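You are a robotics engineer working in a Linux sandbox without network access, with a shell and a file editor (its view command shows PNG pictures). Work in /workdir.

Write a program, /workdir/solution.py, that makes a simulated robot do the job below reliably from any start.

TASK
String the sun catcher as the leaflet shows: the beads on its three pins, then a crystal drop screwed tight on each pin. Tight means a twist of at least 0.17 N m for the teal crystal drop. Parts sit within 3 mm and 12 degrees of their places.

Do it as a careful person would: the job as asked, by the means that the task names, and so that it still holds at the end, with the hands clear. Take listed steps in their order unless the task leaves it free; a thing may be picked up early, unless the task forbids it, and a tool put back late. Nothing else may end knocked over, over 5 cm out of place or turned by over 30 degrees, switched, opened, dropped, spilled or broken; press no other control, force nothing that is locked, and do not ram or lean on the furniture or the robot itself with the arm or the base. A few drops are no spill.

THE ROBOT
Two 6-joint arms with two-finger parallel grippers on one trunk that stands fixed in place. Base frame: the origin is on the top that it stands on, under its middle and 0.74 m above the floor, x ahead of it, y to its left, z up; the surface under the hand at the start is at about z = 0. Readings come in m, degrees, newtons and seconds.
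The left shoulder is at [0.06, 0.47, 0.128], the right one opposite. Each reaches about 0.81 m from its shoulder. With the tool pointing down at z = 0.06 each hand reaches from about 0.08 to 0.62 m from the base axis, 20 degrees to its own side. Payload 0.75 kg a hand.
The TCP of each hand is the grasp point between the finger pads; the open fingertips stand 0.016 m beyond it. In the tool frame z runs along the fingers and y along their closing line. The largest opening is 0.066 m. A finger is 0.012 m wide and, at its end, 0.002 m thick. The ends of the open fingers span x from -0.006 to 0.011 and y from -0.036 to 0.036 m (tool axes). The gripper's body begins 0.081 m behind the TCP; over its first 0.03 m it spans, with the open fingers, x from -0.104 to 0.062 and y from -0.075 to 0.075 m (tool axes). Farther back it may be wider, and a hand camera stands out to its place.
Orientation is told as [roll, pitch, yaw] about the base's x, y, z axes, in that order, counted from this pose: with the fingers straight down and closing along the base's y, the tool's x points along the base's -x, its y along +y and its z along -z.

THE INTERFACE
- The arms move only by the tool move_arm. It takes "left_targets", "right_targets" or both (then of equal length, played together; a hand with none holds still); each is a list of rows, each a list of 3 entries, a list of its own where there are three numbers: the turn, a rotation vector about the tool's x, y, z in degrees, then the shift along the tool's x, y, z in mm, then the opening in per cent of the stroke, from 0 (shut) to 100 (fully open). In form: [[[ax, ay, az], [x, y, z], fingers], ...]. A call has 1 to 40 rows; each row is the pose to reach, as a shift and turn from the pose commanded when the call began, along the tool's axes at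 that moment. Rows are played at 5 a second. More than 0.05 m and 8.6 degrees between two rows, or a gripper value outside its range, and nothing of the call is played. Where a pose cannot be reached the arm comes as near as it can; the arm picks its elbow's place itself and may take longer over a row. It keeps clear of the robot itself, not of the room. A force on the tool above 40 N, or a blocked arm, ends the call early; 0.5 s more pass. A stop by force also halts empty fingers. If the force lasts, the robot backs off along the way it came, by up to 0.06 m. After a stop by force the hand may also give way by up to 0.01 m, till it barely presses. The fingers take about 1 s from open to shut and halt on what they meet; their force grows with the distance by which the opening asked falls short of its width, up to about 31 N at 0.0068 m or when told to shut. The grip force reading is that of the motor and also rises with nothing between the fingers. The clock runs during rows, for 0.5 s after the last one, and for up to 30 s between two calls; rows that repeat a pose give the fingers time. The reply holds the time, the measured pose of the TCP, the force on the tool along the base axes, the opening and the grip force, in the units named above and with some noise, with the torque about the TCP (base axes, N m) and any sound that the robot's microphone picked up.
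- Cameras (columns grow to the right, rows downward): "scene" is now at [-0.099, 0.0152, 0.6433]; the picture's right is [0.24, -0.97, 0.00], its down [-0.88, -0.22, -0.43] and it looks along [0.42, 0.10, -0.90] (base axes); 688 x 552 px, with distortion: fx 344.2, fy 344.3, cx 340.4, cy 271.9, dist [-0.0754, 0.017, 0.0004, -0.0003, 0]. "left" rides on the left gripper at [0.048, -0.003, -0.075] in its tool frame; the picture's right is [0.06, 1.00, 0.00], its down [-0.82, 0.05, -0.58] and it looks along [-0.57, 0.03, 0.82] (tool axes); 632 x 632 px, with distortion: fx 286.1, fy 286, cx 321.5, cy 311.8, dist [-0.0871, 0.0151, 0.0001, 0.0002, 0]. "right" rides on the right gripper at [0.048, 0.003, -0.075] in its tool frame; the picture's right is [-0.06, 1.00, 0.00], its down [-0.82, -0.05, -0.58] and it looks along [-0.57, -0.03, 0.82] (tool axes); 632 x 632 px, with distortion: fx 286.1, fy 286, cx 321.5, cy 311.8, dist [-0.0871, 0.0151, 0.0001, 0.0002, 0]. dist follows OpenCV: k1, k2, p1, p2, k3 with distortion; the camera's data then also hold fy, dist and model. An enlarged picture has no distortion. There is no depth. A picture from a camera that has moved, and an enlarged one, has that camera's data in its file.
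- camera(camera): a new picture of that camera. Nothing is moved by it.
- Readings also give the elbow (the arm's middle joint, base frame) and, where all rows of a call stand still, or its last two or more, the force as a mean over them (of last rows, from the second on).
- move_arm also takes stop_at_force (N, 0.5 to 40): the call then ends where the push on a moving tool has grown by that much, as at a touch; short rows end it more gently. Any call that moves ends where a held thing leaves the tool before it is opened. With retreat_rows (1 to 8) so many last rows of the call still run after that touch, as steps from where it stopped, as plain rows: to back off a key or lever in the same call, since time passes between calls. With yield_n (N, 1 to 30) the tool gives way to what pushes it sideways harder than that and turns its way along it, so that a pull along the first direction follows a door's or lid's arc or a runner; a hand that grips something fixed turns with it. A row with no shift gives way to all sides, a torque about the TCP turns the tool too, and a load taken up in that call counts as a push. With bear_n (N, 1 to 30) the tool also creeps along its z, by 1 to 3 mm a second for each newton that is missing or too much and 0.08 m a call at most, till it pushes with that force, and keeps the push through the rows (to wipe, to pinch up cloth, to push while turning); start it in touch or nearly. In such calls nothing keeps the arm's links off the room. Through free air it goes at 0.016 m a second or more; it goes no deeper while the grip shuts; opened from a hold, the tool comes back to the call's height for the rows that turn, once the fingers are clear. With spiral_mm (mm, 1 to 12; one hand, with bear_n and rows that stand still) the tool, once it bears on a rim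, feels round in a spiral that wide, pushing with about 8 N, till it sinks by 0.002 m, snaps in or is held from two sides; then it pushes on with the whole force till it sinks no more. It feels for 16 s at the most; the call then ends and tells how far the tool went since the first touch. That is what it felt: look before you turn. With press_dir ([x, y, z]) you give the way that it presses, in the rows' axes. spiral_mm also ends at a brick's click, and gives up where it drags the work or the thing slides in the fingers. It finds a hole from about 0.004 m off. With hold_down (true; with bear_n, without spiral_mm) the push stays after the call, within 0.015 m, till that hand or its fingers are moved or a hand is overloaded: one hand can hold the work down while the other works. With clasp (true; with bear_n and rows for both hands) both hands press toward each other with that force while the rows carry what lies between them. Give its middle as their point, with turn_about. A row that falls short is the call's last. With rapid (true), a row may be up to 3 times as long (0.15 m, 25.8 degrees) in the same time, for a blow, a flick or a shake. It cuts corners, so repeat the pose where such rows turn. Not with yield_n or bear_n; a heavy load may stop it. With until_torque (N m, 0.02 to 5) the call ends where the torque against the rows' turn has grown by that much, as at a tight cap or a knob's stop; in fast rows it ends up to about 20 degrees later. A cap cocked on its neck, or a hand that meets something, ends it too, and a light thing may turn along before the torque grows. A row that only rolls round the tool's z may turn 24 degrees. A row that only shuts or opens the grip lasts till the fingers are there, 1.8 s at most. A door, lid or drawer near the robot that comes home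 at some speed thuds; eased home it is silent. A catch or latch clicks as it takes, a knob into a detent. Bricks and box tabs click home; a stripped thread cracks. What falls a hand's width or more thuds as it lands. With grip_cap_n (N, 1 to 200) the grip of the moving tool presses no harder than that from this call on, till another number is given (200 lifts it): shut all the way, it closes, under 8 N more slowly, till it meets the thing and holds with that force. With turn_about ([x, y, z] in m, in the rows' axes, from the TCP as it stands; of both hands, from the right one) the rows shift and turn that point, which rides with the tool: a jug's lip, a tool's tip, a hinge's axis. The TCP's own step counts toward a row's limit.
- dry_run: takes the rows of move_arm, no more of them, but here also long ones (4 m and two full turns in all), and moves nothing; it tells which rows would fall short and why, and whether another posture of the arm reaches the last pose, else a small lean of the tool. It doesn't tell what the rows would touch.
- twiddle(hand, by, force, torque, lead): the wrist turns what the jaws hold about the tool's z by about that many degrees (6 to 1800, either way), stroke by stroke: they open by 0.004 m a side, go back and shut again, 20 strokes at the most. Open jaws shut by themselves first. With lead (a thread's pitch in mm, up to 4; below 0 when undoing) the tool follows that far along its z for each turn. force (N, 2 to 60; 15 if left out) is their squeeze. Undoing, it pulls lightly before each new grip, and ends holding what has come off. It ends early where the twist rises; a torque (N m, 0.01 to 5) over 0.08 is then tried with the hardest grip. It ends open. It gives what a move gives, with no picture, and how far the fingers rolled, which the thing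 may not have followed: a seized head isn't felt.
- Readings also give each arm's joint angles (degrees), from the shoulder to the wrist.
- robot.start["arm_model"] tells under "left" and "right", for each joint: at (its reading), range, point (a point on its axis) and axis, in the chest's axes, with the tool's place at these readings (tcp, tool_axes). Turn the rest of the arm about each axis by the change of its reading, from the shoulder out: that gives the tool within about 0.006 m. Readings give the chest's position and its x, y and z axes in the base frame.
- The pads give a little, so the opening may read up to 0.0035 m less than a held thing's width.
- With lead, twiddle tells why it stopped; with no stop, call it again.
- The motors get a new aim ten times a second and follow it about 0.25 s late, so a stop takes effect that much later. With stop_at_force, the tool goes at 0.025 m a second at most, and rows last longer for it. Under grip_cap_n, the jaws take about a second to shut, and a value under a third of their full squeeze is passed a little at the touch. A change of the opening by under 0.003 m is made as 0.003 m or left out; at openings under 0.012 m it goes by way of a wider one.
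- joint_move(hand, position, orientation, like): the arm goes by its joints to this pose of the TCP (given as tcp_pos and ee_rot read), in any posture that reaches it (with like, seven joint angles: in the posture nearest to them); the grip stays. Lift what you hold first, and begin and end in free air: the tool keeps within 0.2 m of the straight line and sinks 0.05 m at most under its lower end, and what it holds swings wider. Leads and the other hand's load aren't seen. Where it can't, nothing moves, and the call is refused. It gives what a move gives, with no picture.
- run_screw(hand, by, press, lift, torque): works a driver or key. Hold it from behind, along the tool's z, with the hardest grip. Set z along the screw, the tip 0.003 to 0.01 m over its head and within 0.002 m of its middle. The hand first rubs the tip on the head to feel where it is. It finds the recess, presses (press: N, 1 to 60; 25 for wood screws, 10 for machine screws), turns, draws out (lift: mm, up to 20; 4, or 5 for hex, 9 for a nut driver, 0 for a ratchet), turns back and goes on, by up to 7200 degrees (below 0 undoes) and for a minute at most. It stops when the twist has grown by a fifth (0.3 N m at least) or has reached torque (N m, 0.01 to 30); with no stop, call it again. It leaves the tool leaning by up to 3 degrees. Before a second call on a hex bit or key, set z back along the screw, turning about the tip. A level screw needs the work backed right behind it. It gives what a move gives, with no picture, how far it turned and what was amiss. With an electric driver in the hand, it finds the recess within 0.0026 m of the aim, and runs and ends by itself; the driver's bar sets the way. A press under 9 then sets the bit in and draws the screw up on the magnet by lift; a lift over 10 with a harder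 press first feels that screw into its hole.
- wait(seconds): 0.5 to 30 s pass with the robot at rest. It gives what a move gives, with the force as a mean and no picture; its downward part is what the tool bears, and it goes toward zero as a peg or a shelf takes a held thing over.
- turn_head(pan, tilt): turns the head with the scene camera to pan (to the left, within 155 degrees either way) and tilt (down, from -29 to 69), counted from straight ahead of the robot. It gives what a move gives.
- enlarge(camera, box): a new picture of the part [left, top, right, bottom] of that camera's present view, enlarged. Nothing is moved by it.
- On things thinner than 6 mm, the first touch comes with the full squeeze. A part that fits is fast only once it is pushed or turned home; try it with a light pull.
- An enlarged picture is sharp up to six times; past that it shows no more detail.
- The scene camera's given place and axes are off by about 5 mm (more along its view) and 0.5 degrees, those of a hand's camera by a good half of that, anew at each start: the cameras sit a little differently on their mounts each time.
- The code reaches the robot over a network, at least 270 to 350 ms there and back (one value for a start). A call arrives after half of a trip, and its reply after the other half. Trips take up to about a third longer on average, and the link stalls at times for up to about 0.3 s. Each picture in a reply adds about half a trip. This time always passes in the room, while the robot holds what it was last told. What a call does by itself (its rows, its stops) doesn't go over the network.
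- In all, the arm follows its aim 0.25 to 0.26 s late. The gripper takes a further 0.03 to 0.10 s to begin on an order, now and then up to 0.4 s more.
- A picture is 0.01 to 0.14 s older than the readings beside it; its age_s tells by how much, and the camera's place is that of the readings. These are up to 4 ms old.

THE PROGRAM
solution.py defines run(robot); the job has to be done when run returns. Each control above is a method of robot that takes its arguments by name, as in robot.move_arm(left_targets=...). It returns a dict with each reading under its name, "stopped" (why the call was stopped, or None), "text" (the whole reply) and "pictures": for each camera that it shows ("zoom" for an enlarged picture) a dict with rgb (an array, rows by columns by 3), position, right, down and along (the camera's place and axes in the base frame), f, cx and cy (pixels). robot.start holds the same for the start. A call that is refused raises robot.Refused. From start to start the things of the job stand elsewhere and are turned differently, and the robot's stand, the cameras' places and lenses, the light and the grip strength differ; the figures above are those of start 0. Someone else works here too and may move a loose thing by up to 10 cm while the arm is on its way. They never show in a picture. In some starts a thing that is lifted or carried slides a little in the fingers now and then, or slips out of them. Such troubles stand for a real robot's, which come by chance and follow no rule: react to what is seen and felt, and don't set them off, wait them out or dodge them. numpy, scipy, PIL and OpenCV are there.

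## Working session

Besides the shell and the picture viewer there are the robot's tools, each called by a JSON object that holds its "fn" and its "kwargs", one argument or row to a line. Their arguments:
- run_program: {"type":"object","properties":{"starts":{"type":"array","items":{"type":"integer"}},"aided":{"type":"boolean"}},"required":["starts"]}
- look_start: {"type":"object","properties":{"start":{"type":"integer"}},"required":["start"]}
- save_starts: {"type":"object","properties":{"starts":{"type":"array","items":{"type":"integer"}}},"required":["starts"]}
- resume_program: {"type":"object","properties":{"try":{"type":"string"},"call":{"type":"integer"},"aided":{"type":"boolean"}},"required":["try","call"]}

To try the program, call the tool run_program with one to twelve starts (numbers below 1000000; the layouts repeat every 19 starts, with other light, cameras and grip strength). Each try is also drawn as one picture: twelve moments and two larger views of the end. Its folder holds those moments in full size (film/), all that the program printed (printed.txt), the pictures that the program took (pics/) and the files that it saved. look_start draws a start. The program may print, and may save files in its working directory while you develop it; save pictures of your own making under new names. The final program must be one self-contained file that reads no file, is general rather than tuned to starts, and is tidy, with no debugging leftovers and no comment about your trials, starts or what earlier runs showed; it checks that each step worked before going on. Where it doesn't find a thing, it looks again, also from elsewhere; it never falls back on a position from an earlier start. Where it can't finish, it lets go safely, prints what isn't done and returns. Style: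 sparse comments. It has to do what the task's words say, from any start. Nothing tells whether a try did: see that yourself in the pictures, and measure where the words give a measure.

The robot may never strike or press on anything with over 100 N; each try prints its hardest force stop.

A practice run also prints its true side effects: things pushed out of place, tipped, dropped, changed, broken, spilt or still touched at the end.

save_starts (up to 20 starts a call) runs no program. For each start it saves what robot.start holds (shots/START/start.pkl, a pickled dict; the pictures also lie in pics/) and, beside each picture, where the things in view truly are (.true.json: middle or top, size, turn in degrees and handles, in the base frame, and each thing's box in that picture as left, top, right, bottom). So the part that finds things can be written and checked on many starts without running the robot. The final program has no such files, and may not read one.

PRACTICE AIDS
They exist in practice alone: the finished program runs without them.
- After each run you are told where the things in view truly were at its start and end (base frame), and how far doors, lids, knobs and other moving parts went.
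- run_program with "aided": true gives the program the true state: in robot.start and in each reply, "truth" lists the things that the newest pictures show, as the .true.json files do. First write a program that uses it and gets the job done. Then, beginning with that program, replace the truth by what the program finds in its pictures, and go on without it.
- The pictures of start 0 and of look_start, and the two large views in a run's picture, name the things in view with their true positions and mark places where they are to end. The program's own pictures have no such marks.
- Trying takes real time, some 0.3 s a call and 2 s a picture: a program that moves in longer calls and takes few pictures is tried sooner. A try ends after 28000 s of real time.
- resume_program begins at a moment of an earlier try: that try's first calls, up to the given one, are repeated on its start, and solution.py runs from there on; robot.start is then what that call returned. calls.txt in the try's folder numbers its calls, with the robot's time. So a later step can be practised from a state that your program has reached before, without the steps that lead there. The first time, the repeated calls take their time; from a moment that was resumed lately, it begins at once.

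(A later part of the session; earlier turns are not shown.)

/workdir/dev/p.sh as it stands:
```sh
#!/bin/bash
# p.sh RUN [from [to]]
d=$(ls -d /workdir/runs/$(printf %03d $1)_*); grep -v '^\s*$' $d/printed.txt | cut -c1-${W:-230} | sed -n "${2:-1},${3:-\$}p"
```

```bash
cd /workdir; W=6000 dev/p.sh 13 520 600 | sed -E "s/ left joints allow a turn about the tool's z of: \[[^]]*\]//g" | cut -c1-700; tail -30 runs/013*/printed.txt | cut -c1-200 | tail -8
```

```text
 down [-0.6  2.3  4.6] 0.78 [0.7 1.6 4.8]
plan teal [99.5 62.4 23.3] left 0.14 [ 84.8  16.2 100.1  -2.9  64.2 -24.1] t 1751.9
  # 182 teal sh 0.92 rim 0.00 m 1.18 n 656 [ -0.5   3.1 -10.9] [ -1.  -59.7  88.8]
 at [101.7  60.5  18.8] dz 0.28 tilt 0.07
plan teal [101.7  60.5  18.8] left 0.01 [ 84.5  16.9 100.   -2.9  63.7 -24.4] t 1841.5
 take True [0.1 0.4 6.7] t 1849.6
  # 183 teal sh 0.94 rim 0.00 m 1.18 n 661 [-0.1  0.2 -0.2] [-0.1  0.  -0.1]
 held [ 0.1 -0.1  6.4] [0.3 0.6] width 18.6
approach 0 70.0 0.0 t 1853.0
  # 184 teal sh 0.88 rim 0.00 m 1.12 n 666 [ 0. -0.  0.] [ 0.2 -0.   0. ]
 held [ 0.1 -0.1  6.4] [0.1 0.6] width 18.6
  # 185 stand sh 1.00 rim 0.00 m 0.96 n 305 [ 0.9  0.3 -0.1] [ 0.4 -0.1  1. ]
 tip [234.7 106.  163.5] [0.8 1.2 0.2]
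  # 186 teal sh 0.89 rim 0.00 m 1.12 n 669 [-0. -0. -0.] [0. 0. 0.]
 held [ 0.1 -0.1  6.4] [0.  0.5] width 18.6
 settled False [-0.7 -0.3  3.2] t 1877.0 [-0.7  0.5 -1.6]
 off [-0.7 -0.3  3.2] [-0.7  0.5 -1.6]
  # 187 teal sh 0.86 rim 0.00 m 1.13 n 678 [0.  0.1 0. ] [ 1.3 -0.8 -0.7]
 held [ 0.1 -0.1  6.4] [-1.2  1.7] width 18.6
 off [-0.8 -1.  -4. ] [-1.5  1.6 -0.1]
  # 188 teal sh 0.76 rim 0.00 m 1.04 n 631 [-0.1 -0.   0.1] [1.3 1.9 1.7]
 held [-0.  -0.2  6.5] [-2.6 -0.8] width 18.6
 off [-1.4 -0.8 -4.1] [-1.8  1.7 -2.5]
  # 189 free sh 0.84 rim 0.00 m 1.12 n 697 [ 0.4 -0.6 -0.2] [  1.   27.3 -35.7]
  # 190 teal sh 0.89 rim 0.00 m 1.18 n 633 [0.3 0.4 0.7] [  0.2  28.2 -33.2]
 held [-0.4 -0.2  7.5] [-2.4 -0.8] width 18.6
 off [-1.3 -0.8 -5. ] [-0.1 -1.9  0.3]
  # 191 free sh 0.93 rim 0.00 m 1.23 n 682 [ 0.6 -0.4 -0.4] [  1.   27.5 -35.6]
  # 192 teal sh 0.90 rim 0.00 m 1.19 n 628 [-0.2 -0.6 -0.2] [0.3 1.8 1.6]
 held [ 0.9 -0.3  7.7] [-2.5 -1. ] width 18.4
 off [-1.3 -0.9 -5.4] [-0.2 -0.3 -0.8]
  # 193 free sh 0.85 rim 0.00 m 1.11 n 703 [ 0.5  0.3 -0.1] [  0.7  27.7 -35.3]
  # 194 teal sh 0.80 rim 0.00 m 1.06 n 638 [-0.4 -0.3 -0.3] [  0.2  26.3 -36.8]
 held [ 0.7 -0.2  7.7] [-0.6  0.1] width 18.6
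 off [-1.7 -0.9 -5.7] [-1.7  1.  -0.3]
  # 195 free sh 0.94 rim 0.00 m 1.22 n 680 [ 0.1 -0.2 -0.4] [0.1 0.3 0.2]
  # 196 teal sh 0.88 rim 0.00 m 1.18 n 619 [-0.5 -0.2 -0.5] [ -0.   25.5 -36.1]
 held [ 0.5 -0.1  7.3] [-0.5  0.1] width 18.4
 off [-1.5 -0.9 -6.2] [ 0.  -1.6  0.1]
  # 197 free sh 0.94 rim 0.00 m 1.21 n 667 [ 0.2 -0.2 -0.3] [0.2 0.2 0.4]
  # 198 teal sh 0.84 rim 0.00 m 1.15 n 616 [ 0.  -0.6 -0.4] [ 0.2  0.  -0.3]
 held [ 0.2 -0.2  6.5] [-0.4  0.1] width 18.6
 off [-1.5 -0.8 -6.5] [ 0.3 -1.5  0.4]
  # 199 free sh 0.85 rim 0.00 m 1.14 n 720 [ 0.2 -0.3 -0.1] [  0.   26.6 -36.3]
  # 200 teal sh 0.79 rim 0.00 m 1.10 n 633 [ 0.3  0.5 -0.1] [ 0.1 -0.3  0.1]
 held [-0.5 -0.1  6.7] [-0.2  0.2] width 18.4
 off [-1.6 -0.7 -7. ] [-0.7 -1.8  0.3]
  # 201 free sh 0.93 rim 0.00 m 1.24 n 680 [ 0.2 -0.3 -0.6] [ -0.2  26.1 -36.6]
2164 1.1 0.18|2172 1.3 0.19|2204 1.2 0.27|2236 1.3 0.27|2260 1.1 0.29|2332 1.1 0.15|  # 202 teal sh 0.34 rim 0.00 m 0.43 n 200 [-2.5  3.2  2.8] [70.   5.7 -2.7]
Trying again: the teal part is not made out in the hand.
put teal True [130.  90.  10.] 1.7 [  79.9   12.9  106.3   -2.8   61.5 -134. ]
Trying again: the left arm was stopped: stopped in row 5 (left hand): the held thing left the tool; the commanded pose is now the measured one.
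map [233.8 104.8] red:300,-373 orange:228,-468 orange:183,-311 green:183,-368 purple:302,-309 purple:292,-19 purple:244,-312 purple:184,-19 white:245,-374 black:345,234
Trying again: no teal part is in sight.
map [233.8 104.8] red:300,-373 orange:225,-469 orange:183,-311 green:183,-368 purple:302,-309 purple:292,-19 purple:244,-312 purple:184,-19 white:245,-374 black:345,234
Trying again: no teal part is in sight.
map [233.8 104.8] red:300,-373 orange:224,-470 orange:183,-311 green:183,-368 purple:302,-309 purple:292,-19 purple:244,-312 purple:184,-19 white:245,-374 black:345,234
Trying again: no teal part is in sight.
map [233.8 104.8] red:300,-373 orange:224,-471 orange:183,-311 green:183,-368 purple:301,-309 purple:292,-19 purple:244,-312 purple:184,-19 white:245,-374 black:345,235
Trying again: no teal part is in sight.
map [233.8 104.8] red:300,-373 orange:220,-466 orange:183,-311 green:183,-368 purple:302,-309 purple:292,-19 purple:244,-312 purple:184,-19 white:245,-374 black:345,234
Trying again: no teal part is in sight.
map [233.8 104.8] red:300,-373 orange:223,-466 orange:183,-311 green:183,-368 purple:302,-309 purple:292,-19 purple:244,-312 purple:184,-19 white:245,-374 black:345,234
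Trying again: no teal part is in sight.
Traceback (most recent call last):
  File "solution.py", line 1560, in run
    try: _run(robot)
         ~~~~^^^^^^^
  File "solution.py", line 1533, in run
    for pin in (1,2,0): job.add(pin,DROP)
                        ~~~~~~~^^^^^^^^^^
  File "solution.py", line 1493, in add
    raise Trouble(f"the {kind.name} part could not be put on")
<run_path>.Trouble: the teal part could not be put on
  File "solution.py", line 1533, in run
    for pin in (1,2,0): job.add(pin,DROP)
                        ~~~~~~~^^^^^^^^^^
  File "solution.py", line 1493, in add
    raise Trouble(f"the {kind.name} part could not be put on")
<run_path>.Trouble: the teal part could not be put on

                                                                                                                                                                                                        
```

```bash
cd /workdir; cat src/d_arm.py src/i_job.py
```

```text
# ---------------------------------------------------------------- the arms

class Trouble(Exception):
    """A step did not work out."""


class Arm:
    """One arm with its camera. Joint angles are the motors' readings; tool() is the true pose."""

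    STROKE = 66.0
    DOUBT = np.r_[np.array([1, 1, 1, 4, 4, 5]) * DEG, np.full(4, 0.7 * DEG), np.full(3, 3.0), np.full(3, 0.4 * DEG)]
    CHOICES = np.array([[(n >> j) & 1 for j in range(6)] for n in range(1, 64)], bool)

    def __init__(self, robot, side):
        self.robot, self.side = robot, side
        self.sign = 1 if side == "left" else -1
        model, chest = robot.start["arm_model"][side], 1000 * np.array(robot.start["chest position"])
        real = np.ptp(model["range"], axis=1) > 0
        self.home = np.array(model["at"])[real] * DEG
        self.limits = (np.array(model["range"])[real] + [4, -4]) * DEG
        self.limits[2, 0] = 27 * DEG
        self.axes = unit(np.array(model["axis"])[real])
        self.pivots = 1000 * np.array(model["point"])[real] + chest
        self.shoulder = self.pivots[1]
        self.screws = np.zeros((6, 4, 4))
        self.screws[:, :3, :3] = np.cross(np.eye(3), self.axes[:, None])
        self.screws[:, :3, 3] = np.cross(self.pivots, self.axes)
        self.tcp = frame(squared(np.array(model["tool_axes"]).T), 1000 * np.array(model["tcp"]) + chest)
        self.lens = View(robot.start["pictures"][side])
        self.told_mount = frame((inverse(self.tcp) @ self.lens.told)[:3, :3], [47.55, -2.85 * self.sign, -75.17])
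        self.picture_offset = gap(self.lens.told, self.tcp @ self.told_mount)[:3]
        # Joint offsets, joint give under load, and the camera's seat.
        self.errors = np.zeros(16)
        # For each joint: how far its command rests from it, and the half width of its friction band.
        self.drag = np.array([[0, 0.35], [0, 0.5], [0, 0.5], [0, 0.3], [0, 0.22], [0, 0.42]]) * DEG
        self.drag_doubt = np.tile(np.diag([0.6, 0.15]) ** 2, (6, 1, 1)) * DEG ** 2
        self.joints, self.aim, self.opening = self.home, self.home, self.STROKE
        # What the hand holds, and its pose in the tool's frame.
        self.kind = self.held = None
        self.note(robot.start)

    def chain(self, joints):
        """The tool's pose, its rates by joint, and the joints' places, for exact joint angles."""
        joints = np.asarray(joints)
        pose = np.broadcast_to(np.eye(4), joints.shape[:-1] + (4, 4))
        axes, pivots = [], []
        for j, screw in enumerate(self.screws):
            axes.append(pose[..., :3, :3] @ self.axes[j])
            pivots.append(carry(pose, self.pivots[j]))
            a = (joints[..., j] - self.home[j])[..., None, None]
            pose = pose @ (np.eye(4) + np.sin(a) * screw + (1 - np.cos(a)) * screw @ screw)
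        pose, axes, pivots = pose @ self.tcp, np.stack(axes, -2), np.stack(pivots, -2)
        rates = np.concatenate([np.cross(axes, pose[..., None, :3, 3] - pivots), axes], -1)
        return pose, np.swapaxes(rates, -1, -2), pivots

    def links(self, joints, errors=None):
        errors = self.errors if errors is None else errors
        true = joints + errors[:6]
        true[..., 1:5] += errors[6:10] * self.chain(joints)[1][..., 2, 1:5] / 400
        return self.chain(true)

    def tool(self, joints=None):
        return self.links(self.joints if joints is None else joints)[0]

    def mount(self, errors=None):
        return nudged(self.told_mount, (self.errors if errors is None else errors)[10:])

    def camera(self, joints, errors=None):
        return self.links(joints, errors)[0] @ self.mount(errors)

    def converge(self, poses, joints, model):
        for _ in range(30):
            reached, rates, _ = model(joints)
            scale = np.array([1, 1, 1, 200, 200, 200])
            miss, rates = gap(poses, reached) * scale, rates * scale[:, None]
            if np.abs(miss).max() < 1e-3:
                break
            across = np.swapaxes(rates, -1, -2)
            step = np.linalg.solve(across @ rates + 4 * np.eye(6), across @ miss[..., None])[..., 0]
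            joints = joints + step / np.maximum(1, np.abs(step).max(-1, keepdims=True) / 0.5)
        return joints, length(miss) < 0.1

    def solve(self, poses, seed=None):
        """Joint angles that truly give these poses, and whether they are in reach."""
        if seed is None:
            wrist = carry(poses, [0, 0, -200]) - self.shoulder
            seed = np.broadcast_to([0, 0, 1.4, 0, 1.4, 0], wrist.shape[:-1] + (6,)).copy()
            seed[..., 0] = np.arctan2(wrist[..., 1], wrist[..., 0]) * self.axes[0, 2]
            plain, rates, _ = self.chain(seed)
            seed[..., 5] = (gap(poses, plain)[..., 3:] * rates[..., 3:, 5]).sum(-1)
        joints, found = self.converge(poses, seed, self.links)
        joints = (joints + np.pi) % (2 * np.pi) - np.pi
        inside = ((joints > self.limits[:, 0]) & (joints < self.limits[:, 1])).all(-1)
        return joints, found & inside & (joints[..., 4] > 12 * DEG)

    def note(self, reply):
        rotation = Rotation.from_euler("xyz", reply[self.side + "_ee_rot"], degrees=True).as_matrix()
        pose = frame(rotation @ DOWNWARD, 1000 * np.array(reply[self.side + "_tcp_pos"]))
        seed = np.delete(reply[self.side + "_joint angles"], 2) * DEG
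        self.joints = self.converge(pose, seed, self.chain)[0]
        self.width = 1000 * reply[self.side + "_width"]
        self.force = np.array(reply[self.side + "_ft_force"])
        self.twist = reply[self.side + "_moment"][2]
        self.time, self.text = reply["time_s"], reply["text"]  #D

    def look(self, centre=None, radius=None):
        """A picture of the hand's camera, enlarged round a ball in its frame if one is given."""
        view = take_picture(self.robot, self.side, self.lens, centre, radius)
        pose = shifted(view.told, -self.picture_offset) @ inverse(self.told_mount)
        self.joints = view.joints = self.converge(pose, self.joints, self.chain)[0]
        return view

    def rows(self, aims, opening):
        steps = gap(self.chain(aims)[0], self.chain(aims[:1])[0])
        steps = steps.reshape(-1, 2, 3) @ self.chain(aims[0])[0][:3, :3]
        for before, spin in zip(steps[:, 1], steps[1:, 1]):
            if length(spin - before) > np.pi:
                spin -= 2 * np.pi * unit(spin)
        return [[(spin / DEG).tolist(), shift.tolist(), 100 * opening / self.STROKE] for shift, spin in steps[1:]]

    def reaches(self, path):
        """Whether the robot itself allows this way."""
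        some = path[np.unique(np.linspace(0, len(path) - 1, 36).round().astype(int))] + self.drag[:, 0]
        rows = self.rows(np.vstack([self.aim, some]), self.opening)
        try:
            text = self.robot.dry_run(**{self.side + "_targets": rows})["text"]
            if "fall short" in text: log("dry", text[:400])  #D
            return "fall short" not in text
        except self.robot.Refused:
            return True

    def command(self, aims, **options):
        aims = np.vstack([self.aim, aims])
        poses = self.chain(aims)[0]
        steps = gap(poses[1:], poses[:-1])
        parts = np.maximum(length(steps[:, :3]) / 45, length(steps[:, 3:]) / (8.2 * DEG)).astype(int) + 1
        aims = np.vstack([aims[0]] + [np.linspace(a, b, n + 1)[1:] for a, b, n in zip(aims, aims[1:], parts)])
        for first in range(0, len(aims) - 1, 40):
            some = aims[first:first + 41]
            reply = self.robot.move_arm(**{self.side + "_targets": self.rows(some, self.opening)}, **options)
            self.aim = some[-1]
            self.note(reply)
            if reply["stopped"] or "short" in reply["text"] or "out of reach" in reply["text"]:
                self.forget_aim()
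                raise Trouble(f"the {self.side} arm was stopped: {reply['stopped'] or 'out of reach'}")

    def forget_aim(self):
        self.aim = self.joints + self.drag[:, 0]
        self.drag_doubt[:, 0, 0] += (0.5 * DEG) ** 2

    def play(self, path, free=True):
        """Goes through these joint angles, each led by its friction. In free air it learns that friction."""
        path, before = np.atleast_2d(path), self.joints
        steps = np.diff(np.vstack([before, path]), axis=0)
        way = np.clip(steps / (0.03 * DEG), -1, 1)
        aims = path + self.drag[:, 0] + way * self.drag[:, 1]
        self.command(np.vstack([aims, aims[-1], path[-1] + self.drag[:, 0]]))
        far = length((path[-1] - before) * [0.5, 1, 1, 0.5, 0.5, 0.1])
        self.drag_doubt += np.diag([0.012 * far + 0.03 * DEG, 0.003 * far + 0.005 * DEG]) ** 2
        if free:
            effect = np.stack([np.ones(6), way[-1]], 1)
            noise = 0.08 * DEG + 0.04 * np.minimum(np.abs(steps[-1]), 3 * DEG)
            shared = (self.drag_doubt @ effect[..., None])[..., 0]
            gain = shared / ((shared * effect).sum(1) + noise ** 2)[:, None]
            self.drag += gain * np.clip(path[-1] - self.joints, -1.5 * DEG, 1.5 * DEG)[:, None]
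            self.drag[:, 1] = np.clip(self.drag[:, 1], 0.05 * DEG, 1.5 * DEG)
            self.drag_doubt -= gain[..., None] * shared[:, None]

    def line(self, start, goal, stride=30):
        """Joint angles along a straight way between two postures; None if it leaves the reach."""
        ends = self.tool(np.array([start, goal]))[:, :3, 3]
        turning = np.abs(goal - start).max()
        count = int(max(length(ends[1] - ends[0]) / stride, turning / (7 * DEG))) + 1
        share = np.linspace(0, 1, count + 1)[1:, None]
        seeds = start + share * (goal - start)
        path, found = self.solve(frame(self.tool(seeds)[:, :3, :3], ends[0] + share * (ends[1] - ends[0])), seeds)
        return path if found.all() else None

    def go(self, pose, stride=15, free=True):
        goal, found = self.solve(pose, self.joints)
        path = self.line(self.joints, goal, stride) if found else None
        if path is None:
            raise Trouble(f"a pose is out of the {self.side} arm's reach")
        self.play(path, free)

    def settle(self, pose, point, sideways, height, tries=7):
        """Brings a point of the tool to where pose puts it, by the joints that add the least scatter."""
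        weights = 1 / np.array([sideways, sideways, height, 2.5 * DEG, 2.5 * DEG, 5 * DEG])
        spot = frame(None, point)
        for attempt in range(tries + 1):
            tool, rates, _ = self.links(self.joints)
            miss = gap(pose @ spot, tool @ spot) * weights
            if length(miss[:2]) < 1 and abs(miss[2]) < 1 and length(miss[3:]) < 1:
                return True
            if attempt == tries:
                return False
            rates[:3] += np.cross(rates[3:].T, tool[:3, :3] @ point).T
            rates = rates * weights[:, None] * self.CHOICES[:, None]
            steps = np.linalg.pinv(rates) @ miss
            left = miss - (rates @ steps[..., None])[..., 0]
            cost = (left ** 2).sum(1) + (rates ** 2).sum((1, 2)) * (0.1 * DEG) ** 2 + 0.01 * self.CHOICES.sum(1)
            self.play(self.joints + steps[cost.argmin()])

    def lift(self, height):
        self.go(shifted(self.tool(), height * UP))

    def dip(self, depth):
        """Sinks by the shoulder alone, so that friction holds the other joints still."""
        lever = self.links(self.joints)[1][2, 1]
        self.play(self.joints - np.outer(np.linspace(0, depth / lever, 5)[1:], np.eye(6)[1]), free=False)

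    def holds(self):
        return self.kind is not None and self.width > self.kind.width - 7

    def load(self):
        return None if self.kind is None else np.r_[self.held[:3, 3], self.kind.bulk]

    def grip(self, opening):
        self.opening = float(np.clip(opening, 0, self.STROKE))
        self.command([self.aim] * 2)


def take_picture(robot, camera, lens, centre=None, radius=None):
    if centre is None:
        return View(robot.camera(camera=camera)["pictures"][camera])
    corners = lens.project(centre + radius * unit(block([-1, -1, -1], [1, 1, 1]) * [1, 1, 0.3]))
    size = np.clip(1.35 * np.ptp(corners, axis=0).max() / lens.size[1], 1 / 6, 1) * lens.size
    low = np.clip(corners.mean(0) - size / 2, 0, lens.size - size)
    box = [int(n) for n in np.r_[low, low + size]]
    return View(robot.enlarge(camera=camera, box=box)["pictures"]["zoom"])

# ---------------------------------------------------------------- the job

HOVER = 36.0
STEEPEST = 49 * DEG
ROLL = np.eye(6)[5]
WOUND = 150 * DEG


def grip_poses(kind, pose, rotations, opening):
    """Tool poses with the part's middle between the fingertips, and which of them stay off the table."""
    upright_drop = kind is DROP and tilt_of(pose) < 15 * DEG
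    ahead, least = (0, 7) if upright_drop else (2, 10.5)
    ends = np.vstack([(FINGER[:4] + [-ahead, opening / 2, 0]) * [1, side, 1] for side in (-1, 1)])
    lowest = kind.resting(pose[:3, :3]) + (rotations[:, 2] @ ends.T).min(1)
    depth = np.maximum(least, (2 - lowest) / -rotations[:, 2, 2])
    grip = np.c_[np.full_like(depth, ahead), 0 * depth, depth]
    return frame(rotations, pose[:3, 3] - (rotations @ grip[..., None])[..., 0]), depth < 14.5


def levelled(up, yaws):
    """Tool orientations that bring this direction of the tool upright."""
    return turn(np.outer(yaws, UP)) @ swing(DOWNWARD @ up, UP) @ DOWNWARD


def stops_left(arm, kind, axis):
    """How often a part must be put down again if its axis lies like this in the tool's frame."""
    if kind is not DROP:
        axis = axis * np.where(axis[..., 2:] > 0, -1, 1)
    slant = np.arccos(np.clip(-axis[..., 2], -1, 1))
    usable = slant < 5 * DEG if kind is DROP else (slant < 26 * DEG) & (axis[..., 0] < 0.2)
    return np.where(usable & (arm.side == "left"), 0, np.where(slant < STEEPEST, 1, 2))


class Job(Bench):
    STOP_COST = 12

    def __init__(self, robot):
        super().__init__(robot)
        self.capped, self.rested = set(), UP

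    # -- picking up and putting down

    def grasps(self, arm, thing, pose):
        """Ways to grip a part that lies at pose: the tool's poses, the postures to look from, the costs."""
        kind = KINDS[thing.name]
        if min(tilt_of(pose), np.pi - tilt_of(pose)) < 12 * DEG:
            headings = np.arange(24) * 15 * DEG
        else:
            headings = np.arctan2(pose[1, 2], pose[0, 2]) + np.array([0, np.pi])
        yaw, lean = grid(headings, np.array([-46, -42, -34, -22, -10, 0, 10, 17, 24, 34, 44, 48]) * DEG)
        rotations = pointing_down(yaw, lean)
        opening, balls = kind.width + 16, self.room.balls(thing)
        poses, clear = grip_poses(kind, pose, rotations, opening)
        cost = self.rate(arm, poses, opening, balls)[1]
        looks, more = self.rate(arm, shifted(poses, HOVER * UP), opening, balls)
        cost += more / 2 + np.abs(lean) / (10 * DEG) + np.abs(looks[:, 5] - arm.joints[5]) / (120 * DEG)
        cost += self.STOP_COST * stops_left(arm, kind, pose[:3, 2] @ rotations)
        for tried in thing.tried:
            cost += 6 * (np.abs(looks - tried).max(1) < 20 * DEG)
        return poses, looks, np.where(clear, cost, np.inf)

    def best_grasp(self, thing):
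        pose = frame(None, [*thing.place[:2], KINDS[thing.name].half]) if thing.pose is None else thing.pose
        options = []
        for arm in self.arms:
            poses, looks, cost = self.grasps(arm, thing, pose)
            best = cost.argmin()
            options.append((cost[best], arm, poses[best], looks[best]))
            if cost[best] < self.STOP_COST:
                break
        cost, arm, pose, look = min(options, key=lambda option: option[0])
        log("plan", thing.name, thing.place, arm.side, cost, look / DEG, "t", arm.time)  #D
        if cost == np.inf:
            raise Trouble(f"neither hand can get at a {thing.name} part")
        return arm, pose, look

    def pick(self, thing):
        """Takes the thing up and returns the arm that holds it."""
        kind, looker = KINDS[thing.name], None
        for looks in range(5):
            arm, pose, look = self.best_grasp(thing)
            off = gap(arm.tool(look), arm.tool())
            if looker is arm and (looks > 2 or length(off[:3]) < 12 and length(off[3:]) < 25 * DEG):
                break
            if arm not in self.calibrated:
                self.calibrate(arm)
                continue
            arm.opening = kind.width + 16
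            thing.tried.append(look)
            self.travel(arm, look)
            if not self.inspect(arm, thing):
                thing.misses += 1
                raise Trouble(f"a {kind.name} part is not where it was seen")
            thing.tried.pop()
            looker = arm
        else:
            raise Trouble(f"no grip on a {kind.name} part suits")
        thing.tried.append(look)
        point = carry(inverse(pose), thing.place)
        if length(off[3:]) > 25 * DEG:
            self.travel(arm, look)
        if not arm.reaches(arm.solve(pose, look)[0][None]):
            raise Trouble(f"the robot's body is in the way of a {kind.name} part")
        arm.go(shifted(pose, 14 * UP))
        arm.settle(shifted(pose, 12 * UP), point, 1.5, 3, 3)
        arm.go(shifted(pose, 3 * UP))
        ok = arm.settle(pose, point, 0.7 if kind is DROP else 1.2, 0.9, 5)
        held = inverse(arm.tool()) @ thing.pose
        log(" take", ok, held[:3, 3], "t", arm.time)  #D
        held[1, 3] = 0
        arm.grip(0)
        self.room.things.remove(thing)
        arm.kind, arm.held, self.rested = kind, held, thing.pose[2, :3]
        arm.go(shifted(pose, HOVER * UP))
        self.sight_held(arm)
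        return arm

    def put_down(self, arm):
        """Puts the held part on a free spot where the left hand can take it well, upright if may be."""
        kind, balls = arm.kind, self.room.balls()
        upright = angle(arm.held[:3, 2], -UP) < STEEPEST + 4 * DEG
        x, y = grid(np.arange(100, 420, 30.0), np.arange(-60, 360, 30.0))
        spots = np.c_[x, y, 0 * x + 10]
        room = (length(spots[:, None] - balls[:, :3]) - balls[:, 3]).min(1)
        detour = length(spots - arm.tool()[:3, 3]) / 150 + np.maximum(length(spots - self.left.shoulder) - 450, 0) / 60
        spot_cost = np.where(room > 28, detour + np.maximum(60 - room, 0) / 10, np.inf)
        spot, yaw = grid(np.argsort(spot_cost)[:70], np.arange(12) * 30 * DEG)

        def placed(spots, yaws):
            rotations = levelled(arm.held[:3, :3] @ (UP if upright else self.rested), yaws)
            height = kind.resting(rotations[0] @ arm.held[:3, :3])
            return frame(rotations, spots * [1, 1, 0] + height * UP - rotations @ arm.held[:3, 3])

        poses = placed(spots[spot], yaw)
        cost = spot_cost[spot] + self.rate(arm, poses, kind.width + 14, balls)[1]
        hovers, more = self.rate(arm, shifted(poses, HOVER * UP), kind.width + 14, balls)
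        cost += more + np.abs(hovers - arm.joints).sum(1) / (200 * DEG)
        for best in np.argsort(cost)[:min(40, np.isfinite(cost).sum())]:
            thing = Thing(kind.name, spots[spot[best]], poses[best] @ arm.held)
            if self.grasps(self.left, thing, thing.pose)[2].min() < (3 if upright else self.STOP_COST + 8):
                break
        else:
            raise Trouble(f"there is no place to put the {kind.name} part")
        log("put", kind.name, upright, thing.place, cost[best], hovers[best] / DEG)  #D
        self.travel(arm, hovers[best])
        self.sight_held(arm)
        pose = placed(thing.place[None], yaw[best:best + 1])[0]
        arm.go(shifted(pose, 6 * UP))
        arm.settle(shifted(pose, 4 * UP), arm.held[:3, 3], 3, 1.5, 3)
        arm.go(shifted(pose, -1.5 * UP), 2, free=False)
        thing.pose = arm.tool() @ arm.held
        thing.place = thing.pose[:3, 3]
        log(" down", arm.tool()[:3, 3] - pose[:3, 3], tilt_of(thing.pose) / DEG, arm.force)  #D
        self.let_go(arm, kind.width + 14)
        self.room.things.append(thing)
        arm.go(shifted(pose, HOVER * UP))
        return thing

    def let_go(self, arm, opening):
        arm.grip(opening)
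        arm.kind = arm.held = None

    def choose(self, kind):
        things = [thing for thing in self.room.things if thing.name == kind.name and thing.misses < 3]
        if not things:
            raise Trouble(f"no {kind.name} part is in sight")
        middle = (self.room.stand[:3, 3] + self.left.shoulder) / 2
        return min(things, key=lambda thing: length(thing.place - middle) + 100 * (thing.misses + len(thing.tried)))

    def fetch(self, kind):
        """Gets a part into the left hand in a grip that suits the pins."""
        thing = self.choose(kind)
        for _ in range(5):
            arm = self.pick(thing)
            if stops_left(arm, kind, arm.held[:3, 2]) == 0:
                return
            thing = self.put_down(arm)
        raise Trouble(f"the {kind.name} part does not come to sit well in the hand")

    # -- at the pins

    def mouth(self):
        """The held part's lower opening, in the tool's frame."""
        return carry(self.left.held, -self.left.kind.half * UP)

    def over(self, tip, yaws, height):
        rotations = levelled(self.left.held[:3, 2], np.atleast_1d(yaws))
        poses = frame(rotations, tip + height * UP - rotations @ self.mouth())
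        return poses if np.ndim(yaws) else poses[0]

    def approach(self, pin, liked):
        """Carries the part over the pin, at a yaw near the liked one, and returns that yaw."""
        arm, tip = self.left, carry(self.room.stand, TIPS[pin])
        yaws, balls = np.arange(-18, 18) * 10 * DEG, self.room.balls(pin=pin)
        joints, cost = self.rate(arm, self.over(tip, yaws, 18), arm.width, balls)
        cost += self.rate(arm, self.over(tip, yaws, -22), arm.kind.width + 12, balls)[1]
        cost += np.abs(yaws - liked) / (30 * DEG)
        log("approach", pin, yaws[cost.argmin()] / DEG, cost.min(), "t", arm.time)  #D
        if cost.min() == np.inf:
            raise Trouble("the pin is out of reach")
        self.travel(arm, joints[cost.argmin()])
        return yaws[cost.argmin()]

    def line_up(self, pin, yaw):
        """Brings the part's opening just over the pin's tip, and returns where that tip is."""
        arm = self.left
        self.sight_held(arm)
        arm.settle(self.over(carry(self.room.stand, TIPS[pin]), yaw, 16), self.mouth(), 2, 3, 2)
        stand = self.sight_stand(arm, 2, 0.5 * DEG)
        if stand is None:
            raise Trouble("the stand is not made out")
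        tip = carry(stand, TIPS[pin])
        log(" tip", tip, tip - carry(self.room.stand, TIPS[pin]))  #D
        arm.go(self.over(tip, yaw, 5))
        self.sight_held(arm)
        outward = (tip - arm.shoulder) * [1, 1, 0]
        drift = 4 * (tip - arm.shoulder)[2] * outward / length(outward) ** 2
        ok = arm.settle(self.over(tip - drift, yaw, 3.2), self.mouth(), 0.45, 1.5)
        log(" settled", ok, carry(arm.tool(), self.mouth()) - tip, "t", arm.time, arm.force)  #D
        return tip

    def off_tip(self, tip):
        """How far the part's opening is beside the pin, and how far over its tip."""
        off = carry(self.left.tool(), self.mouth()) - tip
        log(" off", off, self.left.force)  #D
        return length(off[:2]), off[2]

    def enter(self, pin, yaw):
        """Sets the held part on the pin's tip, and returns where that tip is."""
        arm = self.left
        push, least = (6, 2.2) if arm.kind is DROP else (7, 3.5)
        for _ in range(4):
            tip = self.line_up(pin, yaw)
            arm.dip(self.off_tip(tip)[1] + push)
            self.sight_held(arm)
            beside, above = self.off_tip(tip)
            if beside < 3 and above < -least:
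                return tip
            arm.lift(16 - above)
        raise Trouble(f"the {arm.kind.name} part does not go on its pin")

    def withdraw(self, pin):
        """Lifts the hand straight up from the pin."""
        arm = self.left
        rise = TIPS[pin, 2] + (62 if pin in self.capped else 38) - arm.tool()[2, 3]
        if rise > 0:
            arm.lift(rise)

    def seated(self, pin, kind):
        """Whether the part is in its place; if it is not seen there at once, it is looked for from other sides."""
        if self.sight_seat(pin, kind):
            return True
        seat = (self.room.stand @ self.room.seat(pin, kind))[:3, 3]
        for yaw in np.array([0, 180, -90]) * DEG:
            rotations = pointing_down(yaw, np.array([20, 10, 0]) * DEG)
            poses = frame(rotations, seat - rotations[:, :, 2] * (TIPS[pin, 2] + 60 - seat[2]))
            joints, cost = self.rate(self.left, poses, self.left.opening, self.room.balls())
            if cost.min() < np.inf:
                self.travel(self.left, joints[cost.argmin()])
                if self.sight_seat(pin, kind):
                    return True
        return False

    def string(self, pin):
        arm, kind = self.left, self.left.kind
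        yaw = self.approach(pin, np.array([-55, 55, -55])[pin] * DEG)
        try:
            tip = self.enter(pin, yaw)
            depth = min(50 if pin == 0 else 22, TIPS[pin, 2] - self.room.seat(pin, kind)[2, 3] + kind.half - 3)
            arm.go(self.over(tip, yaw, -depth), 6, free=False)
            self.off_tip(tip)  #D
        except Trouble:
            if arm.holds():
                self.withdraw(pin)
                raise
        self.let_go(arm, kind.width + 12)
        self.withdraw(pin)
        if not self.seated(pin, kind):
            raise Trouble(f"the {kind.name} bead is not on its pin")
        self.room.strung[pin].append(kind)

    def regrip(self, drop):
        """Lets go of the drop, winds the wrist back and grips it again. drop is its pose; returns the new one."""
        arm = self.left
        self.let_go(arm, DROP.width + 12)
        arm.play(arm.joints + np.outer(np.linspace(0, 1, 30)[1:], ROLL) * (WOUND - arm.joints[5]))
        guess = inverse(arm.camera(arm.joints)) @ drop
        view = arm.look(guess[:3, 3], DROP.bulk + 5)
        fit = fit_part(view, DROP, spun(DROP, guess), 4, 4 * DEG, finger_covers(arm))
        show("free", view, fit, DROP.solids, guess)  #D
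        if fit.share < 0.45:
            raise Trouble("the drop did not stay on its pin")
        drop, tool = arm.camera(view.joints) @ fit.pose, arm.tool()
        upright = frame(swing(tool[:3, 2], -UP) @ tool[:3, :3], drop[:3, 3] + 7 * UP)
        arm.settle(upright, 7 * UP, 0.6, 1.2)
        arm.kind, arm.held = DROP, inverse(arm.tool()) @ drop
        arm.grip(0)
        return drop

    # -- the whole

    def recover(self):
        """Gets both hands empty and the map up to date."""
        for arm in self.arms:
            if arm.holds():
                self.put_down(arm)
            elif arm.kind:
                self.let_go(arm, 40)
        self.survey()

    def add(self, pin, kind):
        for attempt in range(8):
            try:
                if attempt:
                    self.recover()
                self.fetch(kind)
                return self.screw(pin) if kind is DROP else self.string(pin)
            except Trouble as trouble:
                print(f"Trying again: {trouble}.")
        raise Trouble(f"the {kind.name} part could not be put on")
```

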